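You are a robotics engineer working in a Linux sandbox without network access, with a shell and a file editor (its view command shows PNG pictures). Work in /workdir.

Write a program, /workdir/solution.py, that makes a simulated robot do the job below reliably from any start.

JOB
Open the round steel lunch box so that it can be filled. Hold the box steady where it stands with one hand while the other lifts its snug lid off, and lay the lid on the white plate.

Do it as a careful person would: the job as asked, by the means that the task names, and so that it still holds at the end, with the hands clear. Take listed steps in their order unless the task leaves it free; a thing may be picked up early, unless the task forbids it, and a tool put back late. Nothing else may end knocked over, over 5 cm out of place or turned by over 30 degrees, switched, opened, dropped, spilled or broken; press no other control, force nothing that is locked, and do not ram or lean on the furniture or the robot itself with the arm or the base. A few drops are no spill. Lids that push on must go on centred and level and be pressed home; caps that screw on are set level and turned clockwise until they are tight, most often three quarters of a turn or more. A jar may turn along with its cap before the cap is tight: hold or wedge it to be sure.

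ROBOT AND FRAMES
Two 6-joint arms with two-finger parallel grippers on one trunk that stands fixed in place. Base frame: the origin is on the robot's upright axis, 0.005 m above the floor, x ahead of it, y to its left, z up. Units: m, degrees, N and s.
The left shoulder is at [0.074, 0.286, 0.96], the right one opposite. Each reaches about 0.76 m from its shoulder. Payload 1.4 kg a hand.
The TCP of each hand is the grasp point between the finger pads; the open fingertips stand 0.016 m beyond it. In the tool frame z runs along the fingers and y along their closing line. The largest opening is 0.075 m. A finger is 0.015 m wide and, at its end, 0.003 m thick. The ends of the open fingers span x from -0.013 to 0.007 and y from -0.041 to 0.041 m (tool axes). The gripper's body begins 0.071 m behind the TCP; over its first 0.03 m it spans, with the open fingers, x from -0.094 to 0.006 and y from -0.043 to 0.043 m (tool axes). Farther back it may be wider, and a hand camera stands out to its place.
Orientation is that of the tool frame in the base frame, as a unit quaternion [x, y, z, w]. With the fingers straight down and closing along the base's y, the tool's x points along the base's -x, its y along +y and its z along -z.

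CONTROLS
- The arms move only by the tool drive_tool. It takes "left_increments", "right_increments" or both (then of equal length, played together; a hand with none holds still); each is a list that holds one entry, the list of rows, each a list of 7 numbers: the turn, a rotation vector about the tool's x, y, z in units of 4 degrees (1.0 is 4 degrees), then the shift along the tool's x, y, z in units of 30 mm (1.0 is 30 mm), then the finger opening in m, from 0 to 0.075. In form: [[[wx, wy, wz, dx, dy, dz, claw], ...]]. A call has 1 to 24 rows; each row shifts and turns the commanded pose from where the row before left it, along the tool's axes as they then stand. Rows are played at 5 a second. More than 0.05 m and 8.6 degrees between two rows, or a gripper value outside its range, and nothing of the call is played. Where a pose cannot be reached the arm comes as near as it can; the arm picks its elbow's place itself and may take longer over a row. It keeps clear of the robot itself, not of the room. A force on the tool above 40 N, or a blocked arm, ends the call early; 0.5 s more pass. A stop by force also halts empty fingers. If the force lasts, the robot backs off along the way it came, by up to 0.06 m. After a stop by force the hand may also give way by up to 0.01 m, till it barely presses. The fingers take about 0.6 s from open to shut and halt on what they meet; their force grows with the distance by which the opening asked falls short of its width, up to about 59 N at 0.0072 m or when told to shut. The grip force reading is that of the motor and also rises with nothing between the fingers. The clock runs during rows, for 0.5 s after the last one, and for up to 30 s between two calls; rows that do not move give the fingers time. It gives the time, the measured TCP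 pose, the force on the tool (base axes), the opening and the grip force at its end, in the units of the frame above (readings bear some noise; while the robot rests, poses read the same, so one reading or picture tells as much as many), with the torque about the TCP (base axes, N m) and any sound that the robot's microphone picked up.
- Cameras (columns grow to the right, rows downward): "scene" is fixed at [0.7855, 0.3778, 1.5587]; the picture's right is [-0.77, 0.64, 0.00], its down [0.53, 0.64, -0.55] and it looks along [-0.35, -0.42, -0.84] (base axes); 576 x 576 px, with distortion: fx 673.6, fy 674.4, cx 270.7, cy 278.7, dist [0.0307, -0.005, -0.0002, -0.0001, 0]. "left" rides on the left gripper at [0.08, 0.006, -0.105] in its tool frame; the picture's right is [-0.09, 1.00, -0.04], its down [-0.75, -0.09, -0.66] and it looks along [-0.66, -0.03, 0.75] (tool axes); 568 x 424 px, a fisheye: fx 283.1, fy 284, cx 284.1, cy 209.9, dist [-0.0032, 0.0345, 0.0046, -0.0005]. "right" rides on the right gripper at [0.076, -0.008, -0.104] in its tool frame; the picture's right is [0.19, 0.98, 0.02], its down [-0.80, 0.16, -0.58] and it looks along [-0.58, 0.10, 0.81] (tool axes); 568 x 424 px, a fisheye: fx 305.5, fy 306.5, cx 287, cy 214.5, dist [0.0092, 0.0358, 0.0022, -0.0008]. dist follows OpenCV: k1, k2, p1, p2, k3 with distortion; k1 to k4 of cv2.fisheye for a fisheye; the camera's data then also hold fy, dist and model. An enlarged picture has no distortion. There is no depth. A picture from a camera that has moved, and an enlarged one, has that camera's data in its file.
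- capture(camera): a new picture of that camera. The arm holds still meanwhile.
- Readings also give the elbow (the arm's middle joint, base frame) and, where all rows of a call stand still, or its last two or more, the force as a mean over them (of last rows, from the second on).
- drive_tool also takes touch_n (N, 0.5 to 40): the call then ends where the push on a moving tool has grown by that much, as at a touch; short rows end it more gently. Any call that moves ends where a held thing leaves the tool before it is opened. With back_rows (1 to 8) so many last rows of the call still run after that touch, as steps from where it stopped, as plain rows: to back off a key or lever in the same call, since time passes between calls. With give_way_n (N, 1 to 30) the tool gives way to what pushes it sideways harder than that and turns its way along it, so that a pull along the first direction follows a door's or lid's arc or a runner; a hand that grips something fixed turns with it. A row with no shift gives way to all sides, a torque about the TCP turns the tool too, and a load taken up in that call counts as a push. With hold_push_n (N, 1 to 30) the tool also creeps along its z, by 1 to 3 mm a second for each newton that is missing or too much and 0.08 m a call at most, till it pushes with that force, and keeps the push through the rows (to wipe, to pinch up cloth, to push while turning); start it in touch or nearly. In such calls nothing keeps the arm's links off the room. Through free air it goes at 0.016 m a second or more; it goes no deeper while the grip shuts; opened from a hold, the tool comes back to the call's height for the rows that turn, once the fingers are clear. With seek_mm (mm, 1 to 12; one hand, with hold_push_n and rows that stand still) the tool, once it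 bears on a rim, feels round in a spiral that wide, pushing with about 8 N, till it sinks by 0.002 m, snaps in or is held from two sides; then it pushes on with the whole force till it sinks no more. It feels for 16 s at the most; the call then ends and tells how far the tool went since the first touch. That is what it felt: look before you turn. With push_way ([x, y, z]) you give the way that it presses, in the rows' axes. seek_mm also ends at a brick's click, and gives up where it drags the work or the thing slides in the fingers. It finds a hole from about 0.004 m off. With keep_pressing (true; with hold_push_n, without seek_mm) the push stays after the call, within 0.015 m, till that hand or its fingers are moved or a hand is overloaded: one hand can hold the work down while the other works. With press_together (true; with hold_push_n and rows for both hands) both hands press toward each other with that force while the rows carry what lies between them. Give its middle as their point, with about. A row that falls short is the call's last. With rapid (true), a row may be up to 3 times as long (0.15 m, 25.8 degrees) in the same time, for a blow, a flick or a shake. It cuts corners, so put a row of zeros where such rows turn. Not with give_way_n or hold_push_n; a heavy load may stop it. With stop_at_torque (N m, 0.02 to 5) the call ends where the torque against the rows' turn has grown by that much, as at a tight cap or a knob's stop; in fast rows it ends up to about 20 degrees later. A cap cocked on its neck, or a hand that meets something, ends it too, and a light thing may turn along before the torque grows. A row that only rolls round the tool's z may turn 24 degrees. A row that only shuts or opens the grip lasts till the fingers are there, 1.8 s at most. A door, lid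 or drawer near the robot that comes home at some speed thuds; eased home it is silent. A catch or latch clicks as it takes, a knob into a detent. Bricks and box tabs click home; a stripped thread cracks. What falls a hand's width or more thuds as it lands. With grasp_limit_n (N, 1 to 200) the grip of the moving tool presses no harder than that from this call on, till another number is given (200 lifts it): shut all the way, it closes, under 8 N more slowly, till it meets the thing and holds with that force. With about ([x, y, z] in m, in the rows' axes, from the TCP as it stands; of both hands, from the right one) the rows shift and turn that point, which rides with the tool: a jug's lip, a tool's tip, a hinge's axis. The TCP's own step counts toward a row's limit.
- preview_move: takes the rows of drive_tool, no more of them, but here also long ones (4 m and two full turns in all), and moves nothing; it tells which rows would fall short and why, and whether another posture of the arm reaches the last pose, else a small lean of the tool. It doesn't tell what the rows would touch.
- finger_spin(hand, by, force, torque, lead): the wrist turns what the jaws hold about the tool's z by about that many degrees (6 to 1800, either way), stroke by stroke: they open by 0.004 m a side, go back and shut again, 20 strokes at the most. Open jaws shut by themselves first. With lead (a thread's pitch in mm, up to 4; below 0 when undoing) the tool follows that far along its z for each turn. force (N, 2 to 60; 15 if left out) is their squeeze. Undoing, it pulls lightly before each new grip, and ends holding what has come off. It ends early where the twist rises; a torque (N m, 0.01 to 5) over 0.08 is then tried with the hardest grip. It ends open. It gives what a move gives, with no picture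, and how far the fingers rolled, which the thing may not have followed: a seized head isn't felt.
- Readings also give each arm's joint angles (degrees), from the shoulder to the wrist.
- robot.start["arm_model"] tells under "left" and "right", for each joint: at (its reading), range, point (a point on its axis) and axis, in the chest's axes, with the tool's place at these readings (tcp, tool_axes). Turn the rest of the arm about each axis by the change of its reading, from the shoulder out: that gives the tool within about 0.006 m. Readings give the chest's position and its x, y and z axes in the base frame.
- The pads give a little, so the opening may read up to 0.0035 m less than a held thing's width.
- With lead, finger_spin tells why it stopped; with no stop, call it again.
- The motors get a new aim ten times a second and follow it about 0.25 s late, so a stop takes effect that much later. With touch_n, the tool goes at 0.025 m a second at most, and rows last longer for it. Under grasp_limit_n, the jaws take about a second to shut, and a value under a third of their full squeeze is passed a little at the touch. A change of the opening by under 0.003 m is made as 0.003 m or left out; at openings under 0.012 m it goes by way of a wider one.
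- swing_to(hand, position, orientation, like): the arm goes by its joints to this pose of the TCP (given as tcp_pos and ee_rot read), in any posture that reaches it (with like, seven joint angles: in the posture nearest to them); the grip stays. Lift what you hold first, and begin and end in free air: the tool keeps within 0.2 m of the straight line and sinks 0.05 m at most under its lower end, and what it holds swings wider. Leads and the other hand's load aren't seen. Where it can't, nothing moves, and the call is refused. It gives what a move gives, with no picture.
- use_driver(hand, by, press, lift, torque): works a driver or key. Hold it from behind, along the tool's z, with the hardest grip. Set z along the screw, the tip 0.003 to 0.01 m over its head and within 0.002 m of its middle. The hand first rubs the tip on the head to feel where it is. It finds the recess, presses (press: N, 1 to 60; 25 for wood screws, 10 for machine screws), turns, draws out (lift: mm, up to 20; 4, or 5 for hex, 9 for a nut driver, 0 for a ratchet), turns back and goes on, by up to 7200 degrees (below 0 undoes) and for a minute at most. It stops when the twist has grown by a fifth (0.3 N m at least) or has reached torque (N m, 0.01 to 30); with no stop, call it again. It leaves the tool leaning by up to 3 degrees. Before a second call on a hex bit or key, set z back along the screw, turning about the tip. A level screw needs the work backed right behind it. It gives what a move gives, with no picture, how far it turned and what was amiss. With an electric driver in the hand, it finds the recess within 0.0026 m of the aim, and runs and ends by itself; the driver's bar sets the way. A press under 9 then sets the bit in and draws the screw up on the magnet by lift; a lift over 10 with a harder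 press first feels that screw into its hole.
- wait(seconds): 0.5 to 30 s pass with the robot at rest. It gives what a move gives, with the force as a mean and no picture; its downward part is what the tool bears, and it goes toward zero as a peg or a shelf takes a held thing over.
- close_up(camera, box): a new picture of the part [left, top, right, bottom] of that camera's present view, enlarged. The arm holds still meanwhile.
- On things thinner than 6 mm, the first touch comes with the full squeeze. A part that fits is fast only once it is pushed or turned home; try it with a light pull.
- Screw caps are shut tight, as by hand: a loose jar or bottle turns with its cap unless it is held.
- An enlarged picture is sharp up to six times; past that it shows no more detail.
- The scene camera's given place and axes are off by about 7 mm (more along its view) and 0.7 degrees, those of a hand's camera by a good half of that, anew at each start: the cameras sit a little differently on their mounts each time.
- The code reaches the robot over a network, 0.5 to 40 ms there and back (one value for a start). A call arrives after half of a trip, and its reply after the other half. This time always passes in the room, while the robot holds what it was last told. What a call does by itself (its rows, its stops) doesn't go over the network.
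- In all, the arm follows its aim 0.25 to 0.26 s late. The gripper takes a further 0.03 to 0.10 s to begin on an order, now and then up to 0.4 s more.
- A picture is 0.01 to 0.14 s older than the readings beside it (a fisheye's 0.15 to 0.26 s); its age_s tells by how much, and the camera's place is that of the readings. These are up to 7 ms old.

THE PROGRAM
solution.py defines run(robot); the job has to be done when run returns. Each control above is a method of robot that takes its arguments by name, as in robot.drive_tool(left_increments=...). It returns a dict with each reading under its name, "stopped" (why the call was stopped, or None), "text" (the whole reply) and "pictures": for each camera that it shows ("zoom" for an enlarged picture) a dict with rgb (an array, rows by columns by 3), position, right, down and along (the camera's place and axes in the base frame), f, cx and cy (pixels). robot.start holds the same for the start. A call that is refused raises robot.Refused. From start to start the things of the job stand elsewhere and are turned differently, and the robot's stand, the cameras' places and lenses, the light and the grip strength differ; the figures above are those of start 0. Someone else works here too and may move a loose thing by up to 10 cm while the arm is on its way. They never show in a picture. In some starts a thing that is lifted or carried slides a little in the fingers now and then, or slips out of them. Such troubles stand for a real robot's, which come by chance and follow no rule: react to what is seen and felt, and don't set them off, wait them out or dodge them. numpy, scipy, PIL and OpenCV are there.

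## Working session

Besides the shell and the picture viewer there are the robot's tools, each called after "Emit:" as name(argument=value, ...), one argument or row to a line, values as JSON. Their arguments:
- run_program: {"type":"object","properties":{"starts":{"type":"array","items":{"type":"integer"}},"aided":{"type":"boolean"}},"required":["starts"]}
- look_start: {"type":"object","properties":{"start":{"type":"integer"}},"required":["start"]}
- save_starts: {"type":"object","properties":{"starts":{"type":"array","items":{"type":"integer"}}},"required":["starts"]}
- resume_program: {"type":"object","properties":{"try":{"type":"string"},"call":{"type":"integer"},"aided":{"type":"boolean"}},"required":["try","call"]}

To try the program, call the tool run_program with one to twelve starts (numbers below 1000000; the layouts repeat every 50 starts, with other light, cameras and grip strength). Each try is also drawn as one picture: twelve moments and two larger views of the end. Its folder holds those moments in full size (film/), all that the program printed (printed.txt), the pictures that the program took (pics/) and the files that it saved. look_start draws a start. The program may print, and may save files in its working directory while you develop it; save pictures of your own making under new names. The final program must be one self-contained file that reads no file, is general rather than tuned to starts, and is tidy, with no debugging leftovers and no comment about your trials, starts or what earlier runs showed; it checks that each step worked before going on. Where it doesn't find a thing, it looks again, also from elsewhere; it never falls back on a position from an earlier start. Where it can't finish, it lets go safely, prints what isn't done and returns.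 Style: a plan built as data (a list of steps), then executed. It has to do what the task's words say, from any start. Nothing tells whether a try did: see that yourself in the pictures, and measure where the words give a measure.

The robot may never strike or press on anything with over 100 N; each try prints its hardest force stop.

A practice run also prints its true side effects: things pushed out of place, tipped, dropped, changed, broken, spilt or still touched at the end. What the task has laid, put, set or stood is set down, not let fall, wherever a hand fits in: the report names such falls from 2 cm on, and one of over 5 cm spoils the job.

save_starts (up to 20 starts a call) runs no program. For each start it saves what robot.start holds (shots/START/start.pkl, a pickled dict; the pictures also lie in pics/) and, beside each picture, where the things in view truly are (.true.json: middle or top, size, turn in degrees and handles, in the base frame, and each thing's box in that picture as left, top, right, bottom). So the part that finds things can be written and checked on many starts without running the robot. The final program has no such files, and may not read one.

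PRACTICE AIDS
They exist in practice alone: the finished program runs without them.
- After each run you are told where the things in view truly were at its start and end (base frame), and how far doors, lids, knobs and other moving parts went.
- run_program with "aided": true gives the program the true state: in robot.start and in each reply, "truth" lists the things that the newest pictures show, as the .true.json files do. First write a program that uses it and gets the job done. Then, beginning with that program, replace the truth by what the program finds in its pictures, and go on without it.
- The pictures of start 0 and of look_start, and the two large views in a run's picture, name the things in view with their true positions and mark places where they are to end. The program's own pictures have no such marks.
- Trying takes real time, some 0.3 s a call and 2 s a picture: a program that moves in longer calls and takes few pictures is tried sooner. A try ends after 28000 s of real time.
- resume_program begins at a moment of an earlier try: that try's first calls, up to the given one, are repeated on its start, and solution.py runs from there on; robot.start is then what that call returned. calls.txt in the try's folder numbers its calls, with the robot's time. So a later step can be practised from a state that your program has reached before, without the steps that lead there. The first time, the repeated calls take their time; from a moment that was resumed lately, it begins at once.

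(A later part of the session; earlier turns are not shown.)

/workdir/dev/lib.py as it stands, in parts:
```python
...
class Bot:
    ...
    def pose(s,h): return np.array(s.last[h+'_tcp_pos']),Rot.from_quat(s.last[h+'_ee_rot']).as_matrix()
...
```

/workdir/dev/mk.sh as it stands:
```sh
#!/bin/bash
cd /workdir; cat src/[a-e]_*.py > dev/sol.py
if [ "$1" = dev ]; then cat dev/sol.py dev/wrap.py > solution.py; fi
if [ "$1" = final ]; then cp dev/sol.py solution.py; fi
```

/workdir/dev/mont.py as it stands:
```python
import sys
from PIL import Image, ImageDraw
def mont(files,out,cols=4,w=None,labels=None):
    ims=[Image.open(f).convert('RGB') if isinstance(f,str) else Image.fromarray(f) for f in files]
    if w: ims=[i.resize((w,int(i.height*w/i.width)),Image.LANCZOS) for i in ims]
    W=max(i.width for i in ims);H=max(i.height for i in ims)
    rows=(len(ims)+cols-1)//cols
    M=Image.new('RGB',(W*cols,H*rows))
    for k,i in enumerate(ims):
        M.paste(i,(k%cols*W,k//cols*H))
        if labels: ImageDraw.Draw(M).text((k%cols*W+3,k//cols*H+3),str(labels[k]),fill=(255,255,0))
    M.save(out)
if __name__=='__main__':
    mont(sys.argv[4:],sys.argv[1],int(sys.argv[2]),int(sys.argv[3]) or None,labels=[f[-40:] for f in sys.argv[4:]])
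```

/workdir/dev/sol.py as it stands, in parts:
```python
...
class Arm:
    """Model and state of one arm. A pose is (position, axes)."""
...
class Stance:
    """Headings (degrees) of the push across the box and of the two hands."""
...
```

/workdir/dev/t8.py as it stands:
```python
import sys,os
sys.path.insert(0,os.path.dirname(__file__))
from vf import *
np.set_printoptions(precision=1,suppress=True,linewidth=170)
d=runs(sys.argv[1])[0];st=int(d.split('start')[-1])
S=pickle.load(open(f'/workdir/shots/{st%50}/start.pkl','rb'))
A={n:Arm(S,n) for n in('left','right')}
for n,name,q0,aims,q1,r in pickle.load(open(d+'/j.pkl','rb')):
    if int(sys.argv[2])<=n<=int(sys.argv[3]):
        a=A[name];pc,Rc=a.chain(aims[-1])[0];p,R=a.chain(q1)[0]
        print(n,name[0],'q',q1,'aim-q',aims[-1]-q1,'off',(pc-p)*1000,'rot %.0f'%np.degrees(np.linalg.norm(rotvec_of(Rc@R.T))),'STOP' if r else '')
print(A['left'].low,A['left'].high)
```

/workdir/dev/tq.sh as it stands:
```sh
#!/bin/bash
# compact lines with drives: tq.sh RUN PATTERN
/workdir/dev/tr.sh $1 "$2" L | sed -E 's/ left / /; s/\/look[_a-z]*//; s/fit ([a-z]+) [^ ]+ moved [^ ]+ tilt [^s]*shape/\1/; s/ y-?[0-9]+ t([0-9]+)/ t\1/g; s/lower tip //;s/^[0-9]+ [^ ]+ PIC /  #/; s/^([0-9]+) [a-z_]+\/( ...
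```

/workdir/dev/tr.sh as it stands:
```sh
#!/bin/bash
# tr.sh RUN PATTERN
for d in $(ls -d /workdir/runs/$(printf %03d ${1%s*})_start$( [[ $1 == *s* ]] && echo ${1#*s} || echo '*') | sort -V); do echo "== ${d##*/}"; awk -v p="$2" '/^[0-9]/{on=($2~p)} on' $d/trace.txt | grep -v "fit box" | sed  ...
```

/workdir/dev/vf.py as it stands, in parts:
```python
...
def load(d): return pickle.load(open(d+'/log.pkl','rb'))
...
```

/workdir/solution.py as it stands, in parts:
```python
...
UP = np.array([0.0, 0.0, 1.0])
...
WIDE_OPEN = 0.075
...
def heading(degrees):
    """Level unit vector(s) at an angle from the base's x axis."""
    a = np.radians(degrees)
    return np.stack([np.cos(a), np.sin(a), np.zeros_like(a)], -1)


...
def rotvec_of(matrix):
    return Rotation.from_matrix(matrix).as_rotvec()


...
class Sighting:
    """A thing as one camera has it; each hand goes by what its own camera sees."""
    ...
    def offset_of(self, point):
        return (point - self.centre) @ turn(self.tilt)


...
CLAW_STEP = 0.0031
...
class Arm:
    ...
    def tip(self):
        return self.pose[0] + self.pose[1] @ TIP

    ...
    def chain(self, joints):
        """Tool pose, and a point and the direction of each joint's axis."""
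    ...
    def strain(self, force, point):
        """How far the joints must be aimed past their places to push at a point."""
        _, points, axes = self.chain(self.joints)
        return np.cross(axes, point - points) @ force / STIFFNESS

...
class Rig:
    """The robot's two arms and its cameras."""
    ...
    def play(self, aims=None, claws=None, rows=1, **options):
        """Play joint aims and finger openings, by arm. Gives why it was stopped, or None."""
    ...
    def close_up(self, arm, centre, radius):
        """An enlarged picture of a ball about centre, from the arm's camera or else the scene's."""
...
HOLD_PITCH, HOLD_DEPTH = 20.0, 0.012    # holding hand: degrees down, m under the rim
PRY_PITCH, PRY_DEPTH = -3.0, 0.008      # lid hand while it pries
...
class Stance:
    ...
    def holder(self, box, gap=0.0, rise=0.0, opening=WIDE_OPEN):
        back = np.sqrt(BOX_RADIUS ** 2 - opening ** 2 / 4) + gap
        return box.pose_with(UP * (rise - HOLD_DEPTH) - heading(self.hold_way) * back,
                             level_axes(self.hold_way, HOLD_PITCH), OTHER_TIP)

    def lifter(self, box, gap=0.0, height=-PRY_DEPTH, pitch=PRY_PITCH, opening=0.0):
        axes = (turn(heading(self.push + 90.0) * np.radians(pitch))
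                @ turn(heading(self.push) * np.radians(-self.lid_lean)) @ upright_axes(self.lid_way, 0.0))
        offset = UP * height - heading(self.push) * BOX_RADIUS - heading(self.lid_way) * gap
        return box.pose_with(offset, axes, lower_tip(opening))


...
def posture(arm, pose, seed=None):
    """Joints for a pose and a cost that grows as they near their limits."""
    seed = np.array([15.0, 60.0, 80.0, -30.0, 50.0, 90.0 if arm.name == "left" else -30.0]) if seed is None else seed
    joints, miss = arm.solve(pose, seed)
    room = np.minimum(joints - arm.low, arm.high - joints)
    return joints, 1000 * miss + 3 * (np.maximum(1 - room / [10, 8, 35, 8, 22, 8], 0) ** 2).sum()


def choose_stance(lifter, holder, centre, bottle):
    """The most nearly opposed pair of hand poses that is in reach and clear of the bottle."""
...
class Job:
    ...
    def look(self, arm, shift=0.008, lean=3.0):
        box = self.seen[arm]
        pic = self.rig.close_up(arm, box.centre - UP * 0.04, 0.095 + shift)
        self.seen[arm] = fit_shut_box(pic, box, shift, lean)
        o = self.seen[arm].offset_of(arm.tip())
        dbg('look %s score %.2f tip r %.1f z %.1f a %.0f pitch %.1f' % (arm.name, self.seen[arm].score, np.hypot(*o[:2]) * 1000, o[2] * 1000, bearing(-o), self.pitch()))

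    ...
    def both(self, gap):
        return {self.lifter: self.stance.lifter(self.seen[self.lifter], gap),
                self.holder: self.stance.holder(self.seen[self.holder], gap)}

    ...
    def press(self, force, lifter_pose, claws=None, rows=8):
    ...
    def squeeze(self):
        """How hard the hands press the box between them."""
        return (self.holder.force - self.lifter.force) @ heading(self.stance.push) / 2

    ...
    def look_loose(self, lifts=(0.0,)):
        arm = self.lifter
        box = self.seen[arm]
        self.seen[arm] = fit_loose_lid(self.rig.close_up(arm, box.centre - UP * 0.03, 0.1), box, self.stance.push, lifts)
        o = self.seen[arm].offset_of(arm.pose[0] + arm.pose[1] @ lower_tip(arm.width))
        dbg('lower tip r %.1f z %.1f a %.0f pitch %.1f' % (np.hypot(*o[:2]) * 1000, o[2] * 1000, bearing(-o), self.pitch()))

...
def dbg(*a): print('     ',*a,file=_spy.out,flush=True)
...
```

```bash
cd /workdir && cat > dev/layouts.py <<'E'
import json,glob,pickle,numpy as np
out={}
for s in range(30):
    T={}
    for f in glob.glob(f'/workdir/shots/{s}/pics/*.true.json'):
        j=json.load(open(f))
        for t in (j if isinstance(j,list) else j.get('things',j.get('truth',[]))): T[t['name']]=t
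    out[s]=(np.array(T['steel lunch box']['centre'])+[0,0,.05],np.array(T['snack plate']['centre']),np.array(T['ketchup bottle']['centre']) if 'ketchup bottle' in T else None)
pickle.dump(out,open('/workdir/dev/layouts.pkl','wb'))
print(sorted(round(v[0][0],2) for v in out.values()))
E
python3 dev/layouts.py | sed 's/np.float64//g'
bash dev/mk.sh dev
python3 - <<'E' >> solution.py
import pickle
L=pickle.load(open('/workdir/dev/layouts.pkl','rb'))
print('LAY=',{k:(v[0].round(3).tolist(),None if v[2] is None else v[2].tolist()) for k,v in L.items()})
E
cat >> solution.py <<'E'
import re
def long_rows(arm,aims):
    rows=[];p,R=arm.command
    for a in aims:
        p2,R2=arm.chain(a)[0]
        rows.append([*(np.degrees(rotvec_of(R.T@R2))/4).tolist(),*((p2-p)@R/0.03).tolist(),0.0 if arm.name=='left' else 0.075]);p,R=p2,R2
    return rows
def cap(robot,rig,st,c):
    box=Sighting(c);kw={};F=np.arange(18,48,2.)
    for arm,pose,hov,sg in((rig.left,st.lifter(box),st.lifter(box,.05,.09,10),1),(rig.right,st.holder(box),st.holder(box,.05,.09),-1)):
        q=posture(arm,pose)[0];qh=posture(arm,hov)[0];q0=arm.joints;arm.joints=q
        A=[q+arm.strain(sg*f*heading(st.push),c-UP*.011) for f in F];arm.joints=q0
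        kw[arm.name+'_increments']=[long_rows(arm,[*np.linspace(q0,qh,8)[1:],q,*A])]
    r=robot._r.preview_move(**kw)
    return r,F
def _run(robot):
    global HOLD_PITCH
    rig=Rig(robot);out=open('cap.txt','w')
    for k,(c,b) in LAY.items():
        c=np.array(c);b=None if b is None else np.array(b)
        for HOLD_PITCH in(20.,32.):
            st,cost=choose_stance(rig.left,rig.right,c,b)
            r,F=cap(robot,rig,st,c)
            print(k,c,HOLD_PITCH,*vars(st).values(),'%.1f'%cost,repr(r['text']),file=out,flush=True)
E
```

```text
[(0.51), (0.53), (0.53), (0.54), (0.55), (0.57), (0.57), (0.58), (0.58), (0.58), (0.59), (0.6), (0.6), (0.6), (0.61), (0.61), (0.61), (0.62), (0.62), (0.63), (0.65), (0.65), (0.66), (0.66), (0.66), (0.67), (0.68), (0.69), (0.7), (0.72)]
```

Emit:
run_program(
  starts=[11],
  aided=true,
)

```text
start 11: the program ran to its end; ended at 18 s after 60 calls; force stops 0; side effects: none; picture: runs/026_start11/film.png
truly, at the start (base frame, m): steel lunch box middle [0.717, -0.053, 0.799], turned 0.0 degrees; snack plate middle [0.614, 0.139, 0.759], turned -4.0 degrees
truly, at the end (base frame, m): steel lunch box middle [0.717, -0.053, 0.799], turned 0.0 degrees; snack plate middle [0.614, 0.139, 0.759], turned -4.0 degrees
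```

```bash
cd /workdir && head -3 runs/026_start11/cap.txt | cut -c1-900
```

```text
0 [ 0.601 -0.083  0.84 ] 20.0 -95.0 -75.0 0.0 85.0 0.1 'every row is in reach'
0 [ 0.601 -0.083  0.84 ] 32.0 -95.0 -75.0 0.0 85.0 0.0 'every row is in reach'
1 [ 0.646 -0.147  0.844] 20.0 -90.0 -60.0 0.0 75.0 0.9 'every row is in reach'
```

```bash
cd /workdir && grep -vc "every row" runs/026_start11/cap.txt; grep -v "every row" runs/026_start11/cap.txt | head -4 | cut -c1-500;  grep "^11 " runs/026_start11/cap.txt | cut -c1-300
```

```text
36
1 [ 0.646 -0.147  0.844] 32.0 -90.0 -60.0 0.0 75.0 0.9 'left hand would fall short: row 14, 15, 16 (row 14: the arm would meet the other arm; short by 0.006 m and 1.0 degrees; another posture of the arm reaches the last pose)\nright hand would fall short: row 15, 16 (row 15: the arm would meet the other arm; short by 0.008 m and 1.0 degrees; another posture of the arm reaches the last pose)'
2 [0.672 0.019 0.836] 32.0 -95.0 -65.0 0.0 70.0 1.2 'left hand would fall short: row 13, 14, 15, 21, 22, 23 (row 13: the arm would meet the other arm; short by 0.01 m and 1.0 degrees; another posture of the arm reaches the last pose)\nright hand would fall short: row 14, 15, 22, 23 (row 14: the arm would meet the other arm; short by 0.012 m and 2.0 degrees; another posture of the arm reaches the last pose)'
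3 [ 0.62  -0.035  0.841] 32.0 -95.0 -75.0 0.0 85.0 0.1 'left hand would fall short: row 16, 17 (row 16: the arm would meet the other arm; short by 0.01 m and 1.0 degrees; another posture of the arm reaches the last pose)\nright hand would fall short: row 15, 16 (row 15: the arm would meet the other arm; short by 0.01 m and 2.0 degrees; another posture of the arm reaches the last pose)'
4 [ 0.634 -0.073  0.852] 20.0 -90.0 -70.0 0.0 80.0 0.3 'left hand would fall short: row 15, 16, 17 (row 15: the arm would meet the other arm; short by 0.009 m and 1.0 degrees; another posture of the arm reaches the last pose)\nright hand would fall short: row 16, 17 (row 16: the arm would meet the other arm; short by 0.011 m and 1.0 degrees; another posture of the arm reaches the last pose)'
11 [ 0.717 -0.053  0.849] 20.0 -90.0 -50.0 8.0 65.0 3.1 'every row is in reach'
11 [ 0.717 -0.053  0.849] 32.0 -90.0 -50.0 8.0 60.0 3.8 'left hand would fall short: row 11, 12, 13 (row 11: the arm would meet the other arm; short by 0.014 m and 2.0 degrees; another posture of the arm reaches the last pose)\nright hand would fall short: row 12, 13 (row 12: the arm would meet the 
```

```bash
cd /workdir && cat > dev/t9.py <<'E'
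import sys,os,re
sys.path.insert(0,os.path.dirname(__file__))
from vf import *
np.set_printoptions(precision=0,suppress=True,linewidth=170)
S=pickle.load(open(f'/workdir/shots/11/start.pkl','rb'))
L,R=[Arm(S,n) for n in('left','right')]
LAY=pickle.load(open('/workdir/dev/layouts.pkl','rb'))
print('wrist pts in tool frame',((L.chain(L.joints)[1]-L.pose[0])@L.pose[1]*1000)[3:])
D=[]
for line in open('/workdir/runs/026_start11/cap.txt'):
    k=int(line.split()[0]);v=list(map(float,line.split(']')[1].split("'")[0].split()))
    sol.HOLD_PITCH=v[0];st=Stance(*v[1:5]);c=LAY[k][0];box=Sighting(c)
    bad={h:[int(x) for m in re.findall(h+r' hand would fall short: row ([\d, ]+)',line) for x in m.split(',')] for h in('left','right')}
    P=[]
    for arm,pose,sg in((L,st.lifter(box),1),(R,st.holder(box),-1)):
        arm.joints=q=posture(arm,pose)[0]
        P.append([arm.chain(q+arm.strain(sg*f*heading(st.push),c-UP*.011)) for f in np.arange(18,48,2.)])
    first=min(bad['left']+bad['right']+[24])
    D.append((k,v,P,first-9,bad,re.findall(r'row \d+: ([^;]*)',line)))
pickle.dump(D,open('/workdir/dev/cap.pkl','wb'))
print(set(x for d in D for x in d[5]))
print([(d[0],int(d[1][0]),16+2*d[3]) for d in D if d[3]<15])
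def seg(ch,z0,z1,x=0): (p,A)=ch[0];return p+np.linspace(z0,z1,25)[:,None]*A[:,2]+x*A[:,0]
res=[]
for z0 in np.arange(0.01,-.2,-.01):
  for z1 in np.arange(z0,-.25,-.02):
   for x in (0,-.02,-.04):
    free=[];hit=[]
    for k,v,P,n,bad,_ in D:
        d=[np.linalg.norm(seg(a,z0,z1,x)[:,None]-seg(b,z0,z1,x),axis=-1).min() for a,b in zip(P[0][:n+1],P[1][:n+1])]
        if n>0: free.append(min(d[:n]))
        if n<15: hit.append(d[n])
    free,hit=np.array(free),np.array(hit)
    e=min(((free<t).sum()+(hit>t).sum(),t) for t in np.arange(.01,.2,.002))
    res.append((*e,z0,z1,x))
for r in sorted(res)[:8]: print(r[0],np.array(r[1:])*1000)
E
python3 dev/t9.py
```

```text
wrist pts in tool frame [[ -44.   -0. -240.]
 [ -78.  -20. -166.]
 [ -44.   -0. -131.]]
{'the arm would meet the other arm'}
[(1, 32, 26), (2, 32, 24), (3, 32, 28), (4, 20, 28), (4, 32, 28), (5, 20, 24), (5, 32, 24), (6, 20, 30), (7, 20, 42), (8, 32, 42), (9, 20, 26), (10, 20, 38), (10, 32, 36), (11, 32, 20), (12, 20, 36), (12, 32, 34), (13, 32, 28), (14, 32, 34), (15, 20, 30), (15, 32, 28), (17, 32, 30), (19, 20, 28), (19, 32, 26), (20, 32, 24), (21, 20, 34), (21, 32, 32), (23, 20, 30), (23, 32, 28), (24, 20, 34), (24, 32, 34), (25, 32, 36), (26, 20, 26), (27, 20, 32), (27, 32, 30), (28, 20, 40), (28, 32, 36)]
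36 [  10. -190. -230.  -40.]
36 [  10. -190. -230.  -20.]
36 [  10. -190. -230.    0.]
36 [  10. -190. -210.  -40.]
36 [  10. -190. -210.  -20.]
36 [  10. -190. -210.    0.]
36 [  10. -190. -190.  -40.]
36 [  10. -190. -190.  -20.]
```

```bash
cd /workdir && cat > dev/t10.py <<'E'
import pickle,numpy as np,cv2
D=pickle.load(open('/workdir/dev/cap.pkl','rb'))
im=np.full((700,1400,3),255,np.uint8)
for k,v,P,n,bad,_ in D:
    B=set(bad['left'])|set(bad['right'])
    for i,(a,b) in enumerate(zip(*P)):
        (pa,A),(pb,Bm)=a[0],b[0]
        col=(0,0,255) if i+9 in B else (0,160,0)
        for j,d in enumerate(((pb-pa)@A,(pa-pb)@Bm)):
            d=d*1000
            cv2.circle(im,(int(j*700+d[2]*1.5+150),int(175+d[0]*1.1)),2,col,-1)
            cv2.circle(im,(int(j*700+d[2]*1.5+150),int(525+d[1]*1.1)),2,col,-1)
for j in(0,1):
    for y in(175,525): cv2.line(im,(j*700,y),(j*700+690,y),(0,0,0));cv2.line(im,(j*700+150,y-150),(j*700+150,y+150),(0,0,0))
cv2.imwrite('/workdir/dev/m1.png',cv2.flip(im,1)[:,::-1])
np.set_printoptions(precision=0,suppress=True)
for k,v,P,n,bad,_ in D[:14]:
    print(k,v[0],bad,[(P[1][i][0][0]-P[0][i][0][0])*1000 for i in(0,min(n,14))])
E
python3 dev/t10.py
```

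```text
0 20.0 {'left': [], 'right': []} [array([14., 11., 13.]), array([ 47., 201.,  41.])]
0 32.0 {'left': [], 'right': []} [array([17., 20., 22.]), array([ 48., 220.,  60.])]
1 20.0 {'left': [], 'right': []} [array([22., 35.,  2.]), array([ 67., 244.,  15.])]
1 32.0 {'left': [14, 15, 16], 'right': [15, 16]} [array([24., 43.,  9.]), array([ 41., 128.,  17.])]
2 20.0 {'left': [], 'right': []} [array([-13.,  45.,  23.]), array([-13., 271.,  65.])]
2 32.0 {'left': [13, 14, 15, 21, 22, 23], 'right': [14, 15, 22, 23]} [array([-15.,  57.,  35.]), array([-15., 130.,  51.])]
3 20.0 {'left': [], 'right': []} [array([ 4., 18., 17.]), array([ 20., 219.,  50.])]
3 32.0 {'left': [16, 17], 'right': [15, 16]} [array([ 7., 27., 26.]), array([ 14., 123.,  45.])]
4 20.0 {'left': [15, 16, 17], 'right': [16, 17]} [array([ 2., 25.,  9.]), array([  7., 118.,  18.])]
4 32.0 {'left': [], 'right': [15, 16, 17, 18]} [array([ 4., 33., 18.]), array([  9., 131.,  31.])]
5 20.0 {'left': [14, 15], 'right': [13, 14]} [array([-10.,  65.,   5.]), array([-13., 141.,   9.])]
5 32.0 {'left': [13], 'right': [13]} [array([-14.,  76.,  13.]), array([-16., 155.,  20.])]
6 20.0 {'left': [16, 17, 18], 'right': [17, 18]} [array([ 3., 14., 17.]), array([ 12., 115.,  34.])]
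6 32.0 {'left': [], 'right': []} [array([ 6., 23., 27.]), array([ 19., 227.,  72.])]
```

```bash
cd /workdir && cat > dev/t11.py <<'E'
import pickle,numpy as np
from scipy.optimize import differential_evolution as de
D=pickle.load(open('/workdir/dev/cap.pkl','rb'))
X=[];Y=[]
for k,v,P,n,bad,_ in D:
    B=set(bad['left'])|set(bad['right'])
    for i,(a,b) in enumerate(zip(*P)):
        (pa,A),(pb,Bm)=a[0],b[0]
        X.append((pb-pa,A,Bm));Y.append(i+9 in B)
d,A,B=map(np.array,zip(*X));Y=np.array(Y)
def f(x):
    a,b,r=x[:3],x[3:6],x[6]
    m=np.minimum(np.linalg.norm(d+B@b-A@a,axis=1),np.linalg.norm(d+B@a-A@b,axis=1))
    return (1/(1+np.exp(np.clip(np.where(Y,r-m,m-r)/0.002,-30,30)))*np.where(Y,2,1)).sum()
print(Y.sum(),len(Y))
for s in range(3):
    r=de(f,[(-.1,.1),(-.06,.06),(-.25,.02)]*2+[(.01,.12)],seed=s,maxiter=300);print(round(r.fun),(r.x*1000).round())
E
python3 dev/t11.py
```

```text
102 900
136 [  78.    6.  -15.  -37.   30. -108.   32.]
134 [ 96.  15. -94. -29.  23. -24.  30.]
137 [  44.  -23. -126.  -68.  -30.   -9.   29.]
```

View /workdir/dev/m1.png

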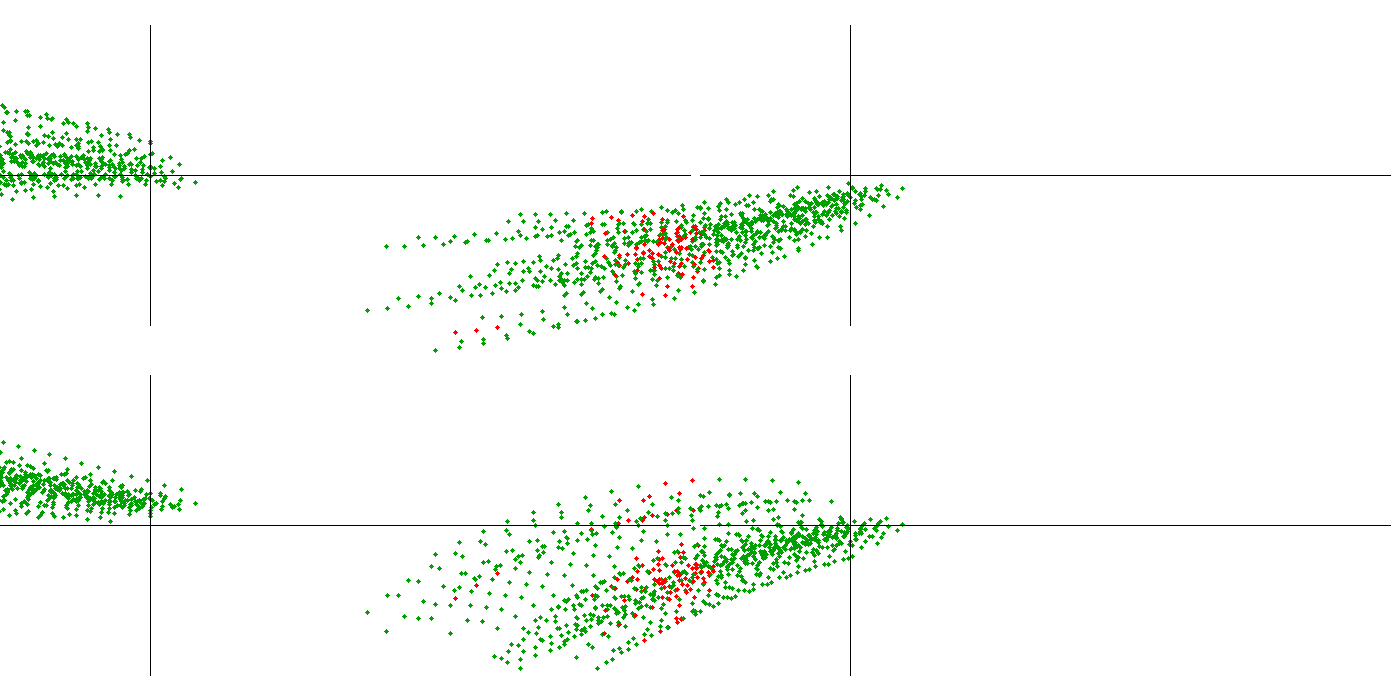

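```bash
cd /workdir && bash dev/mk.sh dev
cat > dev/x2.py <<'E'
def _run(robot):
    job = Job(robot)
    for step in (job.survey, job.hover, job.close_in): step()
    job.rest=job.both(0.0);box=job.seen[job.lifter];force=11.0
    job.press(force,job.rest[job.lifter])
    job.rig.play(claws={job.holder: WIDE_OPEN - CLAW_STEP})
    pitch = PRY_PITCH
    for _ in range(3):
        job.look(job.lifter, 0.012, 5.0)
        if abs(job.pitch() - PRY_PITCH) < 0.8: break
        pitch += PRY_PITCH - job.pitch()
        job.press(force, job.stance.lifter(box, pitch=pitch), rows=4)
    depth = -job.seen[job.lifter].offset_of(job.lifter.tip())[2]
    spread=depth;res=[]
    for k in range(7):
        st=job.press(force, job.stance.lifter(box, 0.0, 0.002 - PRY_DEPTH-(spread-depth), pitch, spread), {job.lifter: spread}, rows=6 if k==0 else 3)
        job.look_loose((0.0,0.004))
        T=robot.truth;dz=T['lunch box lid']['foot_top_z'][1]-T['steel lunch box']['foot_top_z'][1]
        res.append('%.0f/%.0f:%.0f(%.0f)p%.0f'%(force,job.squeeze(),dz*1000-14,job.seen[job.lifter].shape[2]*1000,job.pitch()))
        if st or dz>0.0155: break
        force+=2.5
        pitch+=0.7*(-2.5-job.pitch())
        job.press(force, job.stance.lifter(box, 0.0, 0.002 - PRY_DEPTH-(spread-depth), pitch, spread), rows=3)
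        spread+=0.0032
    dbg('RES d%.0f'%(depth*1000),*res)
    job.press(1, job.stance.lifter(box),{job.holder:WIDE_OPEN})
    job.rig.close_up(job.lifter,box.centre,0.01)
E
cat dev/x2.py >> solution.py
```

```text
(no output)
```

Emit:
run_program(
  starts=[1,2,4,5,6,8,9,10,61,57],
  aided=true,
)

```text
start 1: the program ran to its end; ended at 42 s after 36 calls; force stops 0; side effects: tiffin is still touched; tiffin/cap is still touched; picture: runs/027_start1/film.png
truly, at the start (base frame, m): steel lunch box middle [0.646, -0.147, 0.794], turned 0.0 degrees; snack plate middle [0.557, 0.131, 0.753], turned -5.0 degrees; lunch box lid middle [0.646, -0.147, 0.852], turned 0.0 degrees
truly, at the end (base frame, m): steel lunch box middle [0.648, -0.148, 0.794], turned 6.0 degrees; snack plate middle [0.557, 0.131, 0.753], turned -5.0 degrees; lunch box lid middle [0.648, -0.148, 0.853], turned 6.0 degrees; ketchup bottle middle [0.762, -0.05, 0.824], turned 21.0 degrees; nozzle cap middle [0.762, -0.05, 0.931], turned 21.0 degrees; jar cap middle [0.818, -0.139, 0.818], turned 135.0 degrees; oregano jar middle [0.818, -0.139, 0.775], turned 135.0 degrees; fork middle [0.909, -0.025, 0.828], turned 154.0 degrees; jar cap middle [0.886, 0.05, 0.818], turned 122.0 degrees; chilli flakes jar middle [0.886, 0.05, 0.775], turned 122.0 degrees; spoon middle [0.936, -0.065, 0.828], turned -85.0 degrees; cutlery holder middle [0.934, -0.037, 0.802], turned 15.0 degrees; spoon middle [0.956, -0.022, 0.828], turned 35.0 degrees; fan of folded napkins middle [1.033, -0.034, 0.805], turned 85.0 degrees; napkin holder middle [1.039, -0.057, 0.784], turned 85.0 degrees; fan of folded napkins middle [1.045, -0.081, 0.81], turned 85.0 degrees

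start 2: the program ran to its end; ended at 25 s after 21 calls; force stops 0; side effects: tiffin is still touched; picture: runs/027_start2/film.png
truly, at the start (base frame, m): steel lunch box middle [0.672, 0.019, 0.786], turned -105.0 degrees; snack plate middle [0.542, 0.228, 0.746], turned 4.0 degrees; lunch box lid middle [0.672, 0.019, 0.844], turned -105.0 degrees
truly, at the end (base frame, m): steel lunch box middle [0.674, 0.017, 0.786], turned -106.0 degrees; snack plate middle [0.542, 0.228, 0.746], turned 4.0 degrees; lunch box lid middle [0.674, 0.017, 0.844], turned -106.0 degrees; ketchup bottle middle [0.776, 0.114, 0.816], turned -26.0 degrees; nozzle cap middle [0.776, 0.114, 0.923], turned -26.0 degrees; jar cap middle [0.825, 0.046, 0.81], turned -145.0 degrees; oregano jar middle [0.825, 0.046, 0.767], turned -145.0 degrees; jar cap middle [0.86, 0.197, 0.81], turned 54.0 degrees; chilli flakes jar middle [0.86, 0.197, 0.767], turned 54.0 degrees; fork middle [0.929, 0.121, 0.82], turned 143.0 degrees; spoon middle [0.948, 0.077, 0.82], turned -96.0 degrees; cutlery holder middle [0.951, 0.104, 0.794], turned 4.0 degrees; spoon middle [0.976, 0.115, 0.82], turned 24.0 degrees; fan of folded napkins middle [1.036, 0.132, 0.797], turned 94.0 degrees; napkin holder middle [1.046, 0.11, 0.776], turned 94.0 degrees; fan of folded napkins middle [1.055, 0.087, 0.802], turned 94.0 degrees

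start 4: the program ran to its end; ended at 35 s after 30 calls; force stops 0; side effects: tiffin is still touched; picture: runs/027_start4/film.png
truly, at the start (base frame, m): steel lunch box middle [0.634, -0.073, 0.802], turned 73.0 degrees; snack plate middle [0.559, 0.134, 0.762], turned -5.0 degrees; lunch box lid middle [0.634, -0.073, 0.861], turned 73.0 degrees
truly, at the end (base frame, m): steel lunch box middle [0.632, -0.074, 0.802], turned 66.0 degrees; snack plate middle [0.559, 0.134, 0.762], turned -5.0 degrees; lunch box lid middle [0.631, -0.075, 0.861], turned 66.0 degrees; ketchup bottle middle [0.766, -0.031, 0.832], turned -60.0 degrees; nozzle cap middle [0.766, -0.031, 0.939], turned -60.0 degrees; jar cap middle [0.866, 0.028, 0.826], turned 55.0 degrees; jar cap middle [0.864, -0.116, 0.826], turned -145.0 degrees; chilli flakes jar middle [0.866, 0.028, 0.783], turned 55.0 degrees; oregano jar middle [0.864, -0.116, 0.783], turned -145.0 degrees; fork middle [0.916, -0.028, 0.836], turned 133.0 degrees; spoon middle [0.927, -0.075, 0.836], turned -107.0 degrees; cutlery holder middle [0.935, -0.049, 0.81], turned -7.0 degrees; spoon middle [0.962, -0.043, 0.836], turned 13.0 degrees

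start 5: the program ran to its end; ended at 44 s after 38 calls; force stops 0; side effects: tiffin is still touched; picture: runs/027_start5/film.png
truly, at the start (base frame, m): steel lunch box middle [0.705, -0.054, 0.805], turned 76.0 degrees; snack plate middle [0.565, 0.212, 0.764], turned 2.0 degrees
truly, at the end (base frame, m): steel lunch box middle [0.705, -0.052, 0.805], turned 70.0 degrees; snack plate middle [0.573, 0.209, 0.764], turned 2.0 degrees; lunch box lid middle [0.705, -0.053, 0.863], turned 70.0 degrees; ketchup bottle middle [0.762, 0.048, 0.835], turned -56.0 degrees; nozzle cap middle [0.762, 0.048, 0.942], turned -56.0 degrees; jar cap middle [0.893, 0.009, 0.828], turned -133.0 degrees; jar cap middle [0.856, 0.136, 0.828], turned 53.0 degrees; oregano jar middle [0.893, 0.009, 0.786], turned -133.0 degrees; chilli flakes jar middle [0.856, 0.136, 0.786], turned 53.0 degrees; spoon middle [0.958, 0.073, 0.838], turned -118.0 degrees; fork middle [0.956, 0.121, 0.838], turned 122.0 degrees; cutlery holder middle [0.971, 0.097, 0.812], turned -17.0 degrees; spoon middle [0.998, 0.099, 0.838], turned 3.0 degrees; fan of folded napkins middle [1.056, 0.104, 0.815], turned 92.0 degrees; napkin holder middle [1.065, 0.082, 0.795], turned 92.0 degrees; fan of folded napkins middle [1.074, 0.06, 0.82], turned 92.0 degrees

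start 6: the program ran to its end; ended at 25 s after 23 calls; force stops 0; side effects: tiffin is still touched; tiffin/cap is still touched; picture: runs/027_start6/film.png
truly, at the start (base frame, m): steel lunch box middle [0.61, -0.032, 0.797], turned -88.0 degrees; snack plate middle [0.562, 0.249, 0.756], turned 2.0 degrees; lunch box lid middle [0.61, -0.032, 0.855], turned -88.0 degrees
truly, at the end (base frame, m): steel lunch box middle [0.607, -0.032, 0.797], turned -91.0 degrees; snack plate middle [0.562, 0.249, 0.756], turned 2.0 degrees; lunch box lid middle [0.607, -0.032, 0.855], turned -91.0 degrees; ketchup bottle middle [0.794, 0.059, 0.827], turned 49.0 degrees; nozzle cap middle [0.794, 0.059, 0.934], turned 49.0 degrees; jar cap middle [0.888, 0.052, 0.82], turned -159.0 degrees; oregano jar middle [0.888, 0.052, 0.778], turned -159.0 degrees; fork middle [0.945, 0.131, 0.831], turned 141.0 degrees; jar cap middle [0.915, 0.203, 0.82], turned 91.0 degrees; chilli flakes jar middle [0.915, 0.203, 0.778], turned 91.0 degrees; spoon middle [0.963, 0.086, 0.831], turned -98.0 degrees; cutlery holder middle [0.967, 0.113, 0.804], turned 2.0 degrees; spoon middle [0.992, 0.124, 0.831], turned 22.0 degrees; fan of folded napkins middle [1.053, 0.139, 0.807], turned 92.0 degrees
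  [stop] 20 press stopped in row 2 (right hand): the held thing left the tool; the commanded pose is now the

start 8: the program ran to its end; ended at 25 s after 21 calls; force stops 0; side effects: tiffin is still touched; picture: runs/027_start8/film.png
truly, at the start (base frame, m): steel lunch box middle [0.53, -0.096, 0.79], turned -163.0 degrees; snack plate middle [0.51, 0.142, 0.749], turned -4.0 degrees; lunch box lid middle [0.53, -0.096, 0.848], turned -163.0 degrees; nozzle cap middle [0.696, -0.027, 0.927], turned -55.0 degrees
truly, at the end (base frame, m): steel lunch box middle [0.533, -0.099, 0.79], turned -153.0 degrees; snack plate middle [0.51, 0.142, 0.749], turned -4.0 degrees; lunch box lid middle [0.533, -0.099, 0.849], turned -152.0 degrees; ketchup bottle middle [0.696, -0.027, 0.82], turned -55.0 degrees; nozzle cap middle [0.696, -0.027, 0.927], turned -55.0 degrees; jar cap middle [0.768, -0.106, 0.813], turned -174.0 degrees; oregano jar middle [0.768, -0.106, 0.771], turned -174.0 degrees; jar cap middle [0.809, 0.061, 0.813], turned 42.0 degrees; chilli flakes jar middle [0.809, 0.061, 0.771], turned 42.0 degrees; spoon middle [0.861, -0.095, 0.824], turned -135.0 degrees; fork middle [0.873, -0.048, 0.824], turned 105.0 degrees; cutlery holder middle [0.88, -0.076, 0.797], turned -34.0 degrees; spoon middle [0.907, -0.082, 0.824], turned -14.0 degrees

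start 9: the program ran to its end; ended at 30 s after 27 calls; force stops 0; side effects: tiffin is still touched; picture: runs/027_start9/film.png
truly, at the start (base frame, m): steel lunch box middle [0.665, 0.055, 0.803], turned 179.0 degrees; snack plate middle [0.555, 0.229, 0.762], turned 2.0 degrees; lunch box lid middle [0.665, 0.055, 0.861], turned 179.0 degrees
truly, at the end (base frame, m): steel lunch box middle [0.667, 0.053, 0.803], turned -176.0 degrees; snack plate middle [0.555, 0.229, 0.762], turned 2.0 degrees; lunch box lid middle [0.668, 0.052, 0.861], turned -176.0 degrees; ketchup bottle middle [0.77, 0.107, 0.833], turned -45.0 degrees; nozzle cap middle [0.77, 0.107, 0.94], turned -45.0 degrees; jar cap middle [0.832, 0.177, 0.826], turned 115.0 degrees; chilli flakes jar middle [0.832, 0.177, 0.784], turned 115.0 degrees; jar cap middle [0.899, -0.007, 0.826], turned -104.0 degrees; oregano jar middle [0.899, -0.007, 0.784], turned -104.0 degrees; spoon middle [0.937, 0.141, 0.837], turned -150.0 degrees; cutlery holder middle [0.961, 0.154, 0.81], turned -50.0 degrees; fork middle [0.961, 0.183, 0.837], turned 89.0 degrees; spoon middle [0.985, 0.141, 0.837], turned -30.0 degrees; fan of folded napkins middle [1.046, 0.12, 0.813], turned 92.0 degrees; napkin holder middle [1.055, 0.098, 0.793], turned 92.0 degrees; fan of folded napkins middle [1.064, 0.075, 0.818], turned 92.0 degrees

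start 10: the program ran to its end; ended at 32 s after 29 calls; force stops 0; side effects: tiffin is still touched; tiffin/cap is still touched; picture: runs/027_start10/film.png
truly, at the start (base frame, m): steel lunch box middle [0.548, -0.039, 0.792], turned -60.0 degrees; snack plate middle [0.579, 0.159, 0.751], turned -6.0 degrees; lunch box lid middle [0.548, -0.039, 0.85], turned -60.0 degrees
truly, at the end (base frame, m): steel lunch box middle [0.55, -0.041, 0.792], turned -60.0 degrees; snack plate middle [0.579, 0.159, 0.751], turned -6.0 degrees; lunch box lid middle [0.549, -0.041, 0.851], turned -60.0 degrees; ketchup bottle middle [0.756, -0.061, 0.822], turned 19.0 degrees; nozzle cap middle [0.756, -0.061, 0.929], turned 19.0 degrees; jar cap middle [0.831, 0.058, 0.815], turned 96.0 degrees; chilli flakes jar middle [0.831, 0.058, 0.773], turned 96.0 degrees; jar cap middle [0.845, -0.099, 0.815], turned -179.0 degrees; oregano jar middle [0.845, -0.099, 0.773], turned -179.0 degrees; fork middle [0.949, 0.016, 0.825], turned 137.0 degrees; spoon middle [0.964, -0.03, 0.825], turned -102.0 degrees; cutlery holder middle [0.97, -0.003, 0.799], turned -2.0 degrees

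start 61: the program ran to its end; ended at 28 s after 23 calls; force stops 0; side effects: tiffin is still touched; picture: runs/027_start61/film.png
truly, at the start (base frame, m): steel lunch box middle [0.717, -0.053, 0.799], turned 0.0 degrees; snack plate middle [0.614, 0.139, 0.759], turned -4.0 degrees
truly, at the end (base frame, m): steel lunch box middle [0.715, -0.051, 0.8], turned -3.0 degrees; snack plate middle [0.614, 0.139, 0.759], turned -4.0 degrees; lunch box lid middle [0.715, -0.051, 0.858], turned -3.0 degrees; ketchup bottle middle [0.758, 0.058, 0.829], turned -2.0 degrees; nozzle cap middle [0.758, 0.058, 0.936], turned -2.0 degrees; jar cap middle [0.824, 0.001, 0.823], turned -122.0 degrees; oregano jar middle [0.824, 0.001, 0.78], turned -122.0 degrees; jar cap middle [0.86, 0.139, 0.823], turned 61.0 degrees; chilli flakes jar middle [0.86, 0.139, 0.78], turned 61.0 degrees; fork middle [0.92, 0.057, 0.833], turned 149.0 degrees; spoon middle [0.944, 0.015, 0.833], turned -90.0 degrees; cutlery holder middle [0.944, 0.042, 0.807], turned 10.0 degrees; spoon middle [0.968, 0.056, 0.833], turned 30.0 degrees; fan of folded napkins middle [1.026, 0.094, 0.81], turned 91.0 degrees; napkin holder middle [1.034, 0.071, 0.79], turned 91.0 degrees; fan of folded napkins middle [1.042, 0.048, 0.815], turned 91.0 degrees

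start 57: the program ran to its end; ended at 30 s after 26 calls; force stops 0; side effects: tiffin is still touched; tiffin/cap is still touched; picture: runs/027_start57/film.png
truly, at the start (base frame, m): steel lunch box middle [0.533, 0.046, 0.804], turned 81.0 degrees; snack plate middle [0.491, 0.249, 0.763], turned 5.0 degrees; lunch box lid middle [0.533, 0.046, 0.862], turned 81.0 degrees
truly, at the end (base frame, m): steel lunch box middle [0.532, 0.045, 0.804], turned 73.0 degrees; snack plate middle [0.491, 0.249, 0.763], turned 5.0 degrees; lunch box lid middle [0.532, 0.045, 0.862], turned 73.0 degrees; ketchup bottle middle [0.747, 0.087, 0.834], turned 36.0 degrees; nozzle cap middle [0.747, 0.087, 0.941], turned 36.0 degrees; jar cap middle [0.811, 0.196, 0.827], turned 25.0 degrees; chilli flakes jar middle [0.811, 0.196, 0.785], turned 25.0 degrees; jar cap middle [0.831, 0.062, 0.827], turned 150.0 degrees; oregano jar middle [0.831, 0.062, 0.785], turned 150.0 degrees; fork middle [0.88, 0.151, 0.838], turned 144.0 degrees; spoon middle [0.9, 0.108, 0.838], turned -95.0 degrees; cutlery holder middle [0.903, 0.135, 0.811], turned 5.0 degrees; spoon middle [0.927, 0.147, 0.838], turned 25.0 degrees
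```

```bash
cd /workdir && grep RES runs/027_*/trace.txt | sed -E 's/runs.027_//; s/.trace.txt: *RES//'
```

```text
start1 d12 11/7:1(-0)p-3 14/12:1(-1)p-3 16/15:1(-1)p-3 18/16:3(-0)p-1
start10 d6 11/10:1(1)p-3 14/11:1(1)p-3 16/13:3(3)p-2
start2 d16 11/10:2(-1)p-2
start4 d8 11/10:1(0)p-3 14/12:3(2)p-3
start5 d17 11/7:1(0)p-4 14/10:1(1)p-3 16/13:1(1)p-3 18/15:2(3)p-2
start57 d8 11/9:1(-0)p-3 14/11:2(-1)p-2
start6 d10 11/0:1(-0)p-3
start61 d1 11/9:2(-1)p-3
start8 d7 11/9:2(2)p-2
start9 d9 11/10:1(0)p-2 14/11:3(2)p-3
```

```bash
cd /workdir && for s in 5 2 61; do grep Stance runs/027_start$s/trace.txt | sed 's/np.float64//g'; dev/tq.sh 27s$s 'close_in|press|look' | sed -E 's/ box [^|]*//g' | head -11; done; python3 dev/t8.py 27s5 8 17 | grep ' l '
```

```text
      Stance(push=(-85.0), lid_way=(-55.0), lid_lean=0.0, hold_way=(70.0))
== 027_start5 | #4| 0.39 tip r 105.5 z 106.1 a -71 pitch 13.8
8 close_in t13 L 676,38,839 F -13,2,10 w0.0 g44 
9 close_in t14 L 676,39,839 F 1,-0,4 w0.0 g45 
10 close_in t16 L 677,39,838 F 7,-1,3 w0.0 g44 
11 close_in t17 L 676,40,838 F 9,-2,3 w0.0 g45 | #5 right| right 0.60 tip r 88.0 z -46.6 a 70 pitch -4.0 | #6| 0.57 tip r 81.0 z -25.8 a -77 pitch -6.5
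14 close_in t20 L 682,24,848 F 8,-1,-5 w0.0 g45 
15 close_in t21 L 686,26,860 F -3,0,-0 w0.0 g45 
16 close_in t22 L 682,24,841 F 0,-0,1 w0.0 g45 
17 close_in t23 L 683,26,848 F 4,-2,-3 w0.0 g44 | #7 right| right 0.54 tip r 54.2 z -23.1 a 69 pitch -2.7 | #8| 0.54 tip r 66.1 z -20.9 a -77 pitch -1.9
20 close_in t26 L 691,19,852 F -9,2,4 w0.0 g45 
21 press t28 L 687,10,853 F -8,11,3 w0.0 g44 | #9| 0.53 tip r 60.2 z -16.8 a -82 pitch -0.0
      Stance(push=(-95.0), lid_way=(-65.0), lid_lean=0.0, hold_way=(75.0))
== 027_start2 | #4| 0.49 tip r 101.2 z 103.1 a -80 pitch 8.6
8 close_in t12 L 668,122,824 F -12,0,7 w0.0 g36 | #5 right| right 0.62 tip r 81.8 z -42.6 a 85 pitch -3.1 | #6| 0.49 tip r 98.1 z -9.0 a -87 pitch -3.3
11 close_in t14 L 674,88,824 F -8,1,5 w0.0 g35 | #7 right| right 0.50 tip r 49.2 z -26.2 a 72 pitch -3.0 | #8| 0.57 tip r 59.7 z -8.5 a -95 pitch -3.6
14 close_in t17 L 672,84,817 F 2,1,-4 w0.0 g34 
15 press t19 L 670,78,818 F -11,10,5 w0.0 g35 | #9| 0.57 tip r 56.3 z -15.7 a -94 pitch -3.0
18 press t22 L 671,79,824 F 10,9,-5 w16.0 g0 | #10| loose 0,4,-1 0.53 | r 59.0 z -19.1 a -92 pitch -1.9 | RES d16 11/10:2(-1)p-2
20 press t25 L 674,82,823 F 8,1,-6 w16.1 g0 
      Stance(push=(-80.0), lid_way=(-40.0), lid_lean=0.0, hold_way=(65.0))
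== 027_start61 | #4| 0.44 tip r 91.3 z 82.2 a -65 pitch 10.2
8 close_in t13 L 674,38,840 F -6,2,3 w0.0 g39 | #5 right| right 0.57 tip r 85.6 z -21.3 a 67 pitch -2.6 | #6| 0.51 tip r 90.1 z -10.9 a -65 pitch -2.3
11 close_in t16 L 695,18,842 F -9,3,6 w0.0 g40 | #7 right| right 0.49 tip r 54.6 z -24.0 a 65 pitch -3.0 | #8| 0.47 tip r 64.5 z -10.6 a -74 pitch -4.1
14 close_in t18 L 706,14,844 F -11,4,6 w0.0 g39 
15 press t20 L 705,9,846 F -6,11,2 w0.0 g39 | #9| 0.49 tip r 54.4 z -7.1 a -93 pitch -1.9
18 press t23 L 708,10,851 F -6,12,4 w0.0 g39 | #10| 0.48 tip r 55.4 z -1.0 a -96 pitch -2.8
20 press t25 L 708,10,852 F 2,8,-0 w0.0 g40 | #11| loose -0,-0,-1 0.49 | r 54.9 z -1.4 a -97 pitch -2.6 | RES d1 11/9:2(-1)p-3
22 press t28 L 708,15,845 F 5,-1,-2 w0.0 g39 
8 l q [ 10.4  93.8  43.7 -57.9  46.  100. ] aim-q [ 0.2  2.2  0.5 -0.   0.2  0.4] off [ -6.4  -1.  -26.6] rot 3 
9 l q [ 10.2  94.2  42.9 -57.3  45.6 100.2] aim-q [ 0.   2.3  2.2  0.  -0.1  0. ] off [-10.5   1.3 -39.5] rot 5 
10 l q [ 10.3  94.2  43.  -57.3  45.9  99.8] aim-q [ 0.2  2.6  2.8 -0.6  0.2 -0.1] off [-12.8   0.3 -44.6] rot 5 
11 l q [ 10.2  94.   43.5 -57.5  45.7 100.4] aim-q [ 0.2  3.   2.7 -0.4  0.1  0. ] off [-14.1   0.7 -49.2] rot 5 
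14 l q [ 11.6  88.5  46.8 -47.6  46.9  98.1] aim-q [ 0.1 -1.   0.3  0.7  0.1 -0.5] off [ 1.1 -1.4  6.9] rot 0 
15 l q [ 11.3  88.2  45.3 -47.1  46.7  98. ] aim-q [-0.1 -0.7 -0.1  0.4 -0.2 -0.5] off [1.4 0.6 7.6] rot 1 
16 l q [ 11.6  89.9  45.3 -46.9  46.9  97.7] aim-q [ 0.1  0.6  0.8 -0.1 -0.1 -0.3] off [ -3.7  -0.8 -11.4] rot 1 
17 l q [ 11.4  88.6  46.6 -47.6  46.9  98.2] aim-q [-0.1 -1.1 -0.4  0.1 -0.3 -0.1] off [ 2.2 -0.3 14.9] rot 2 
```

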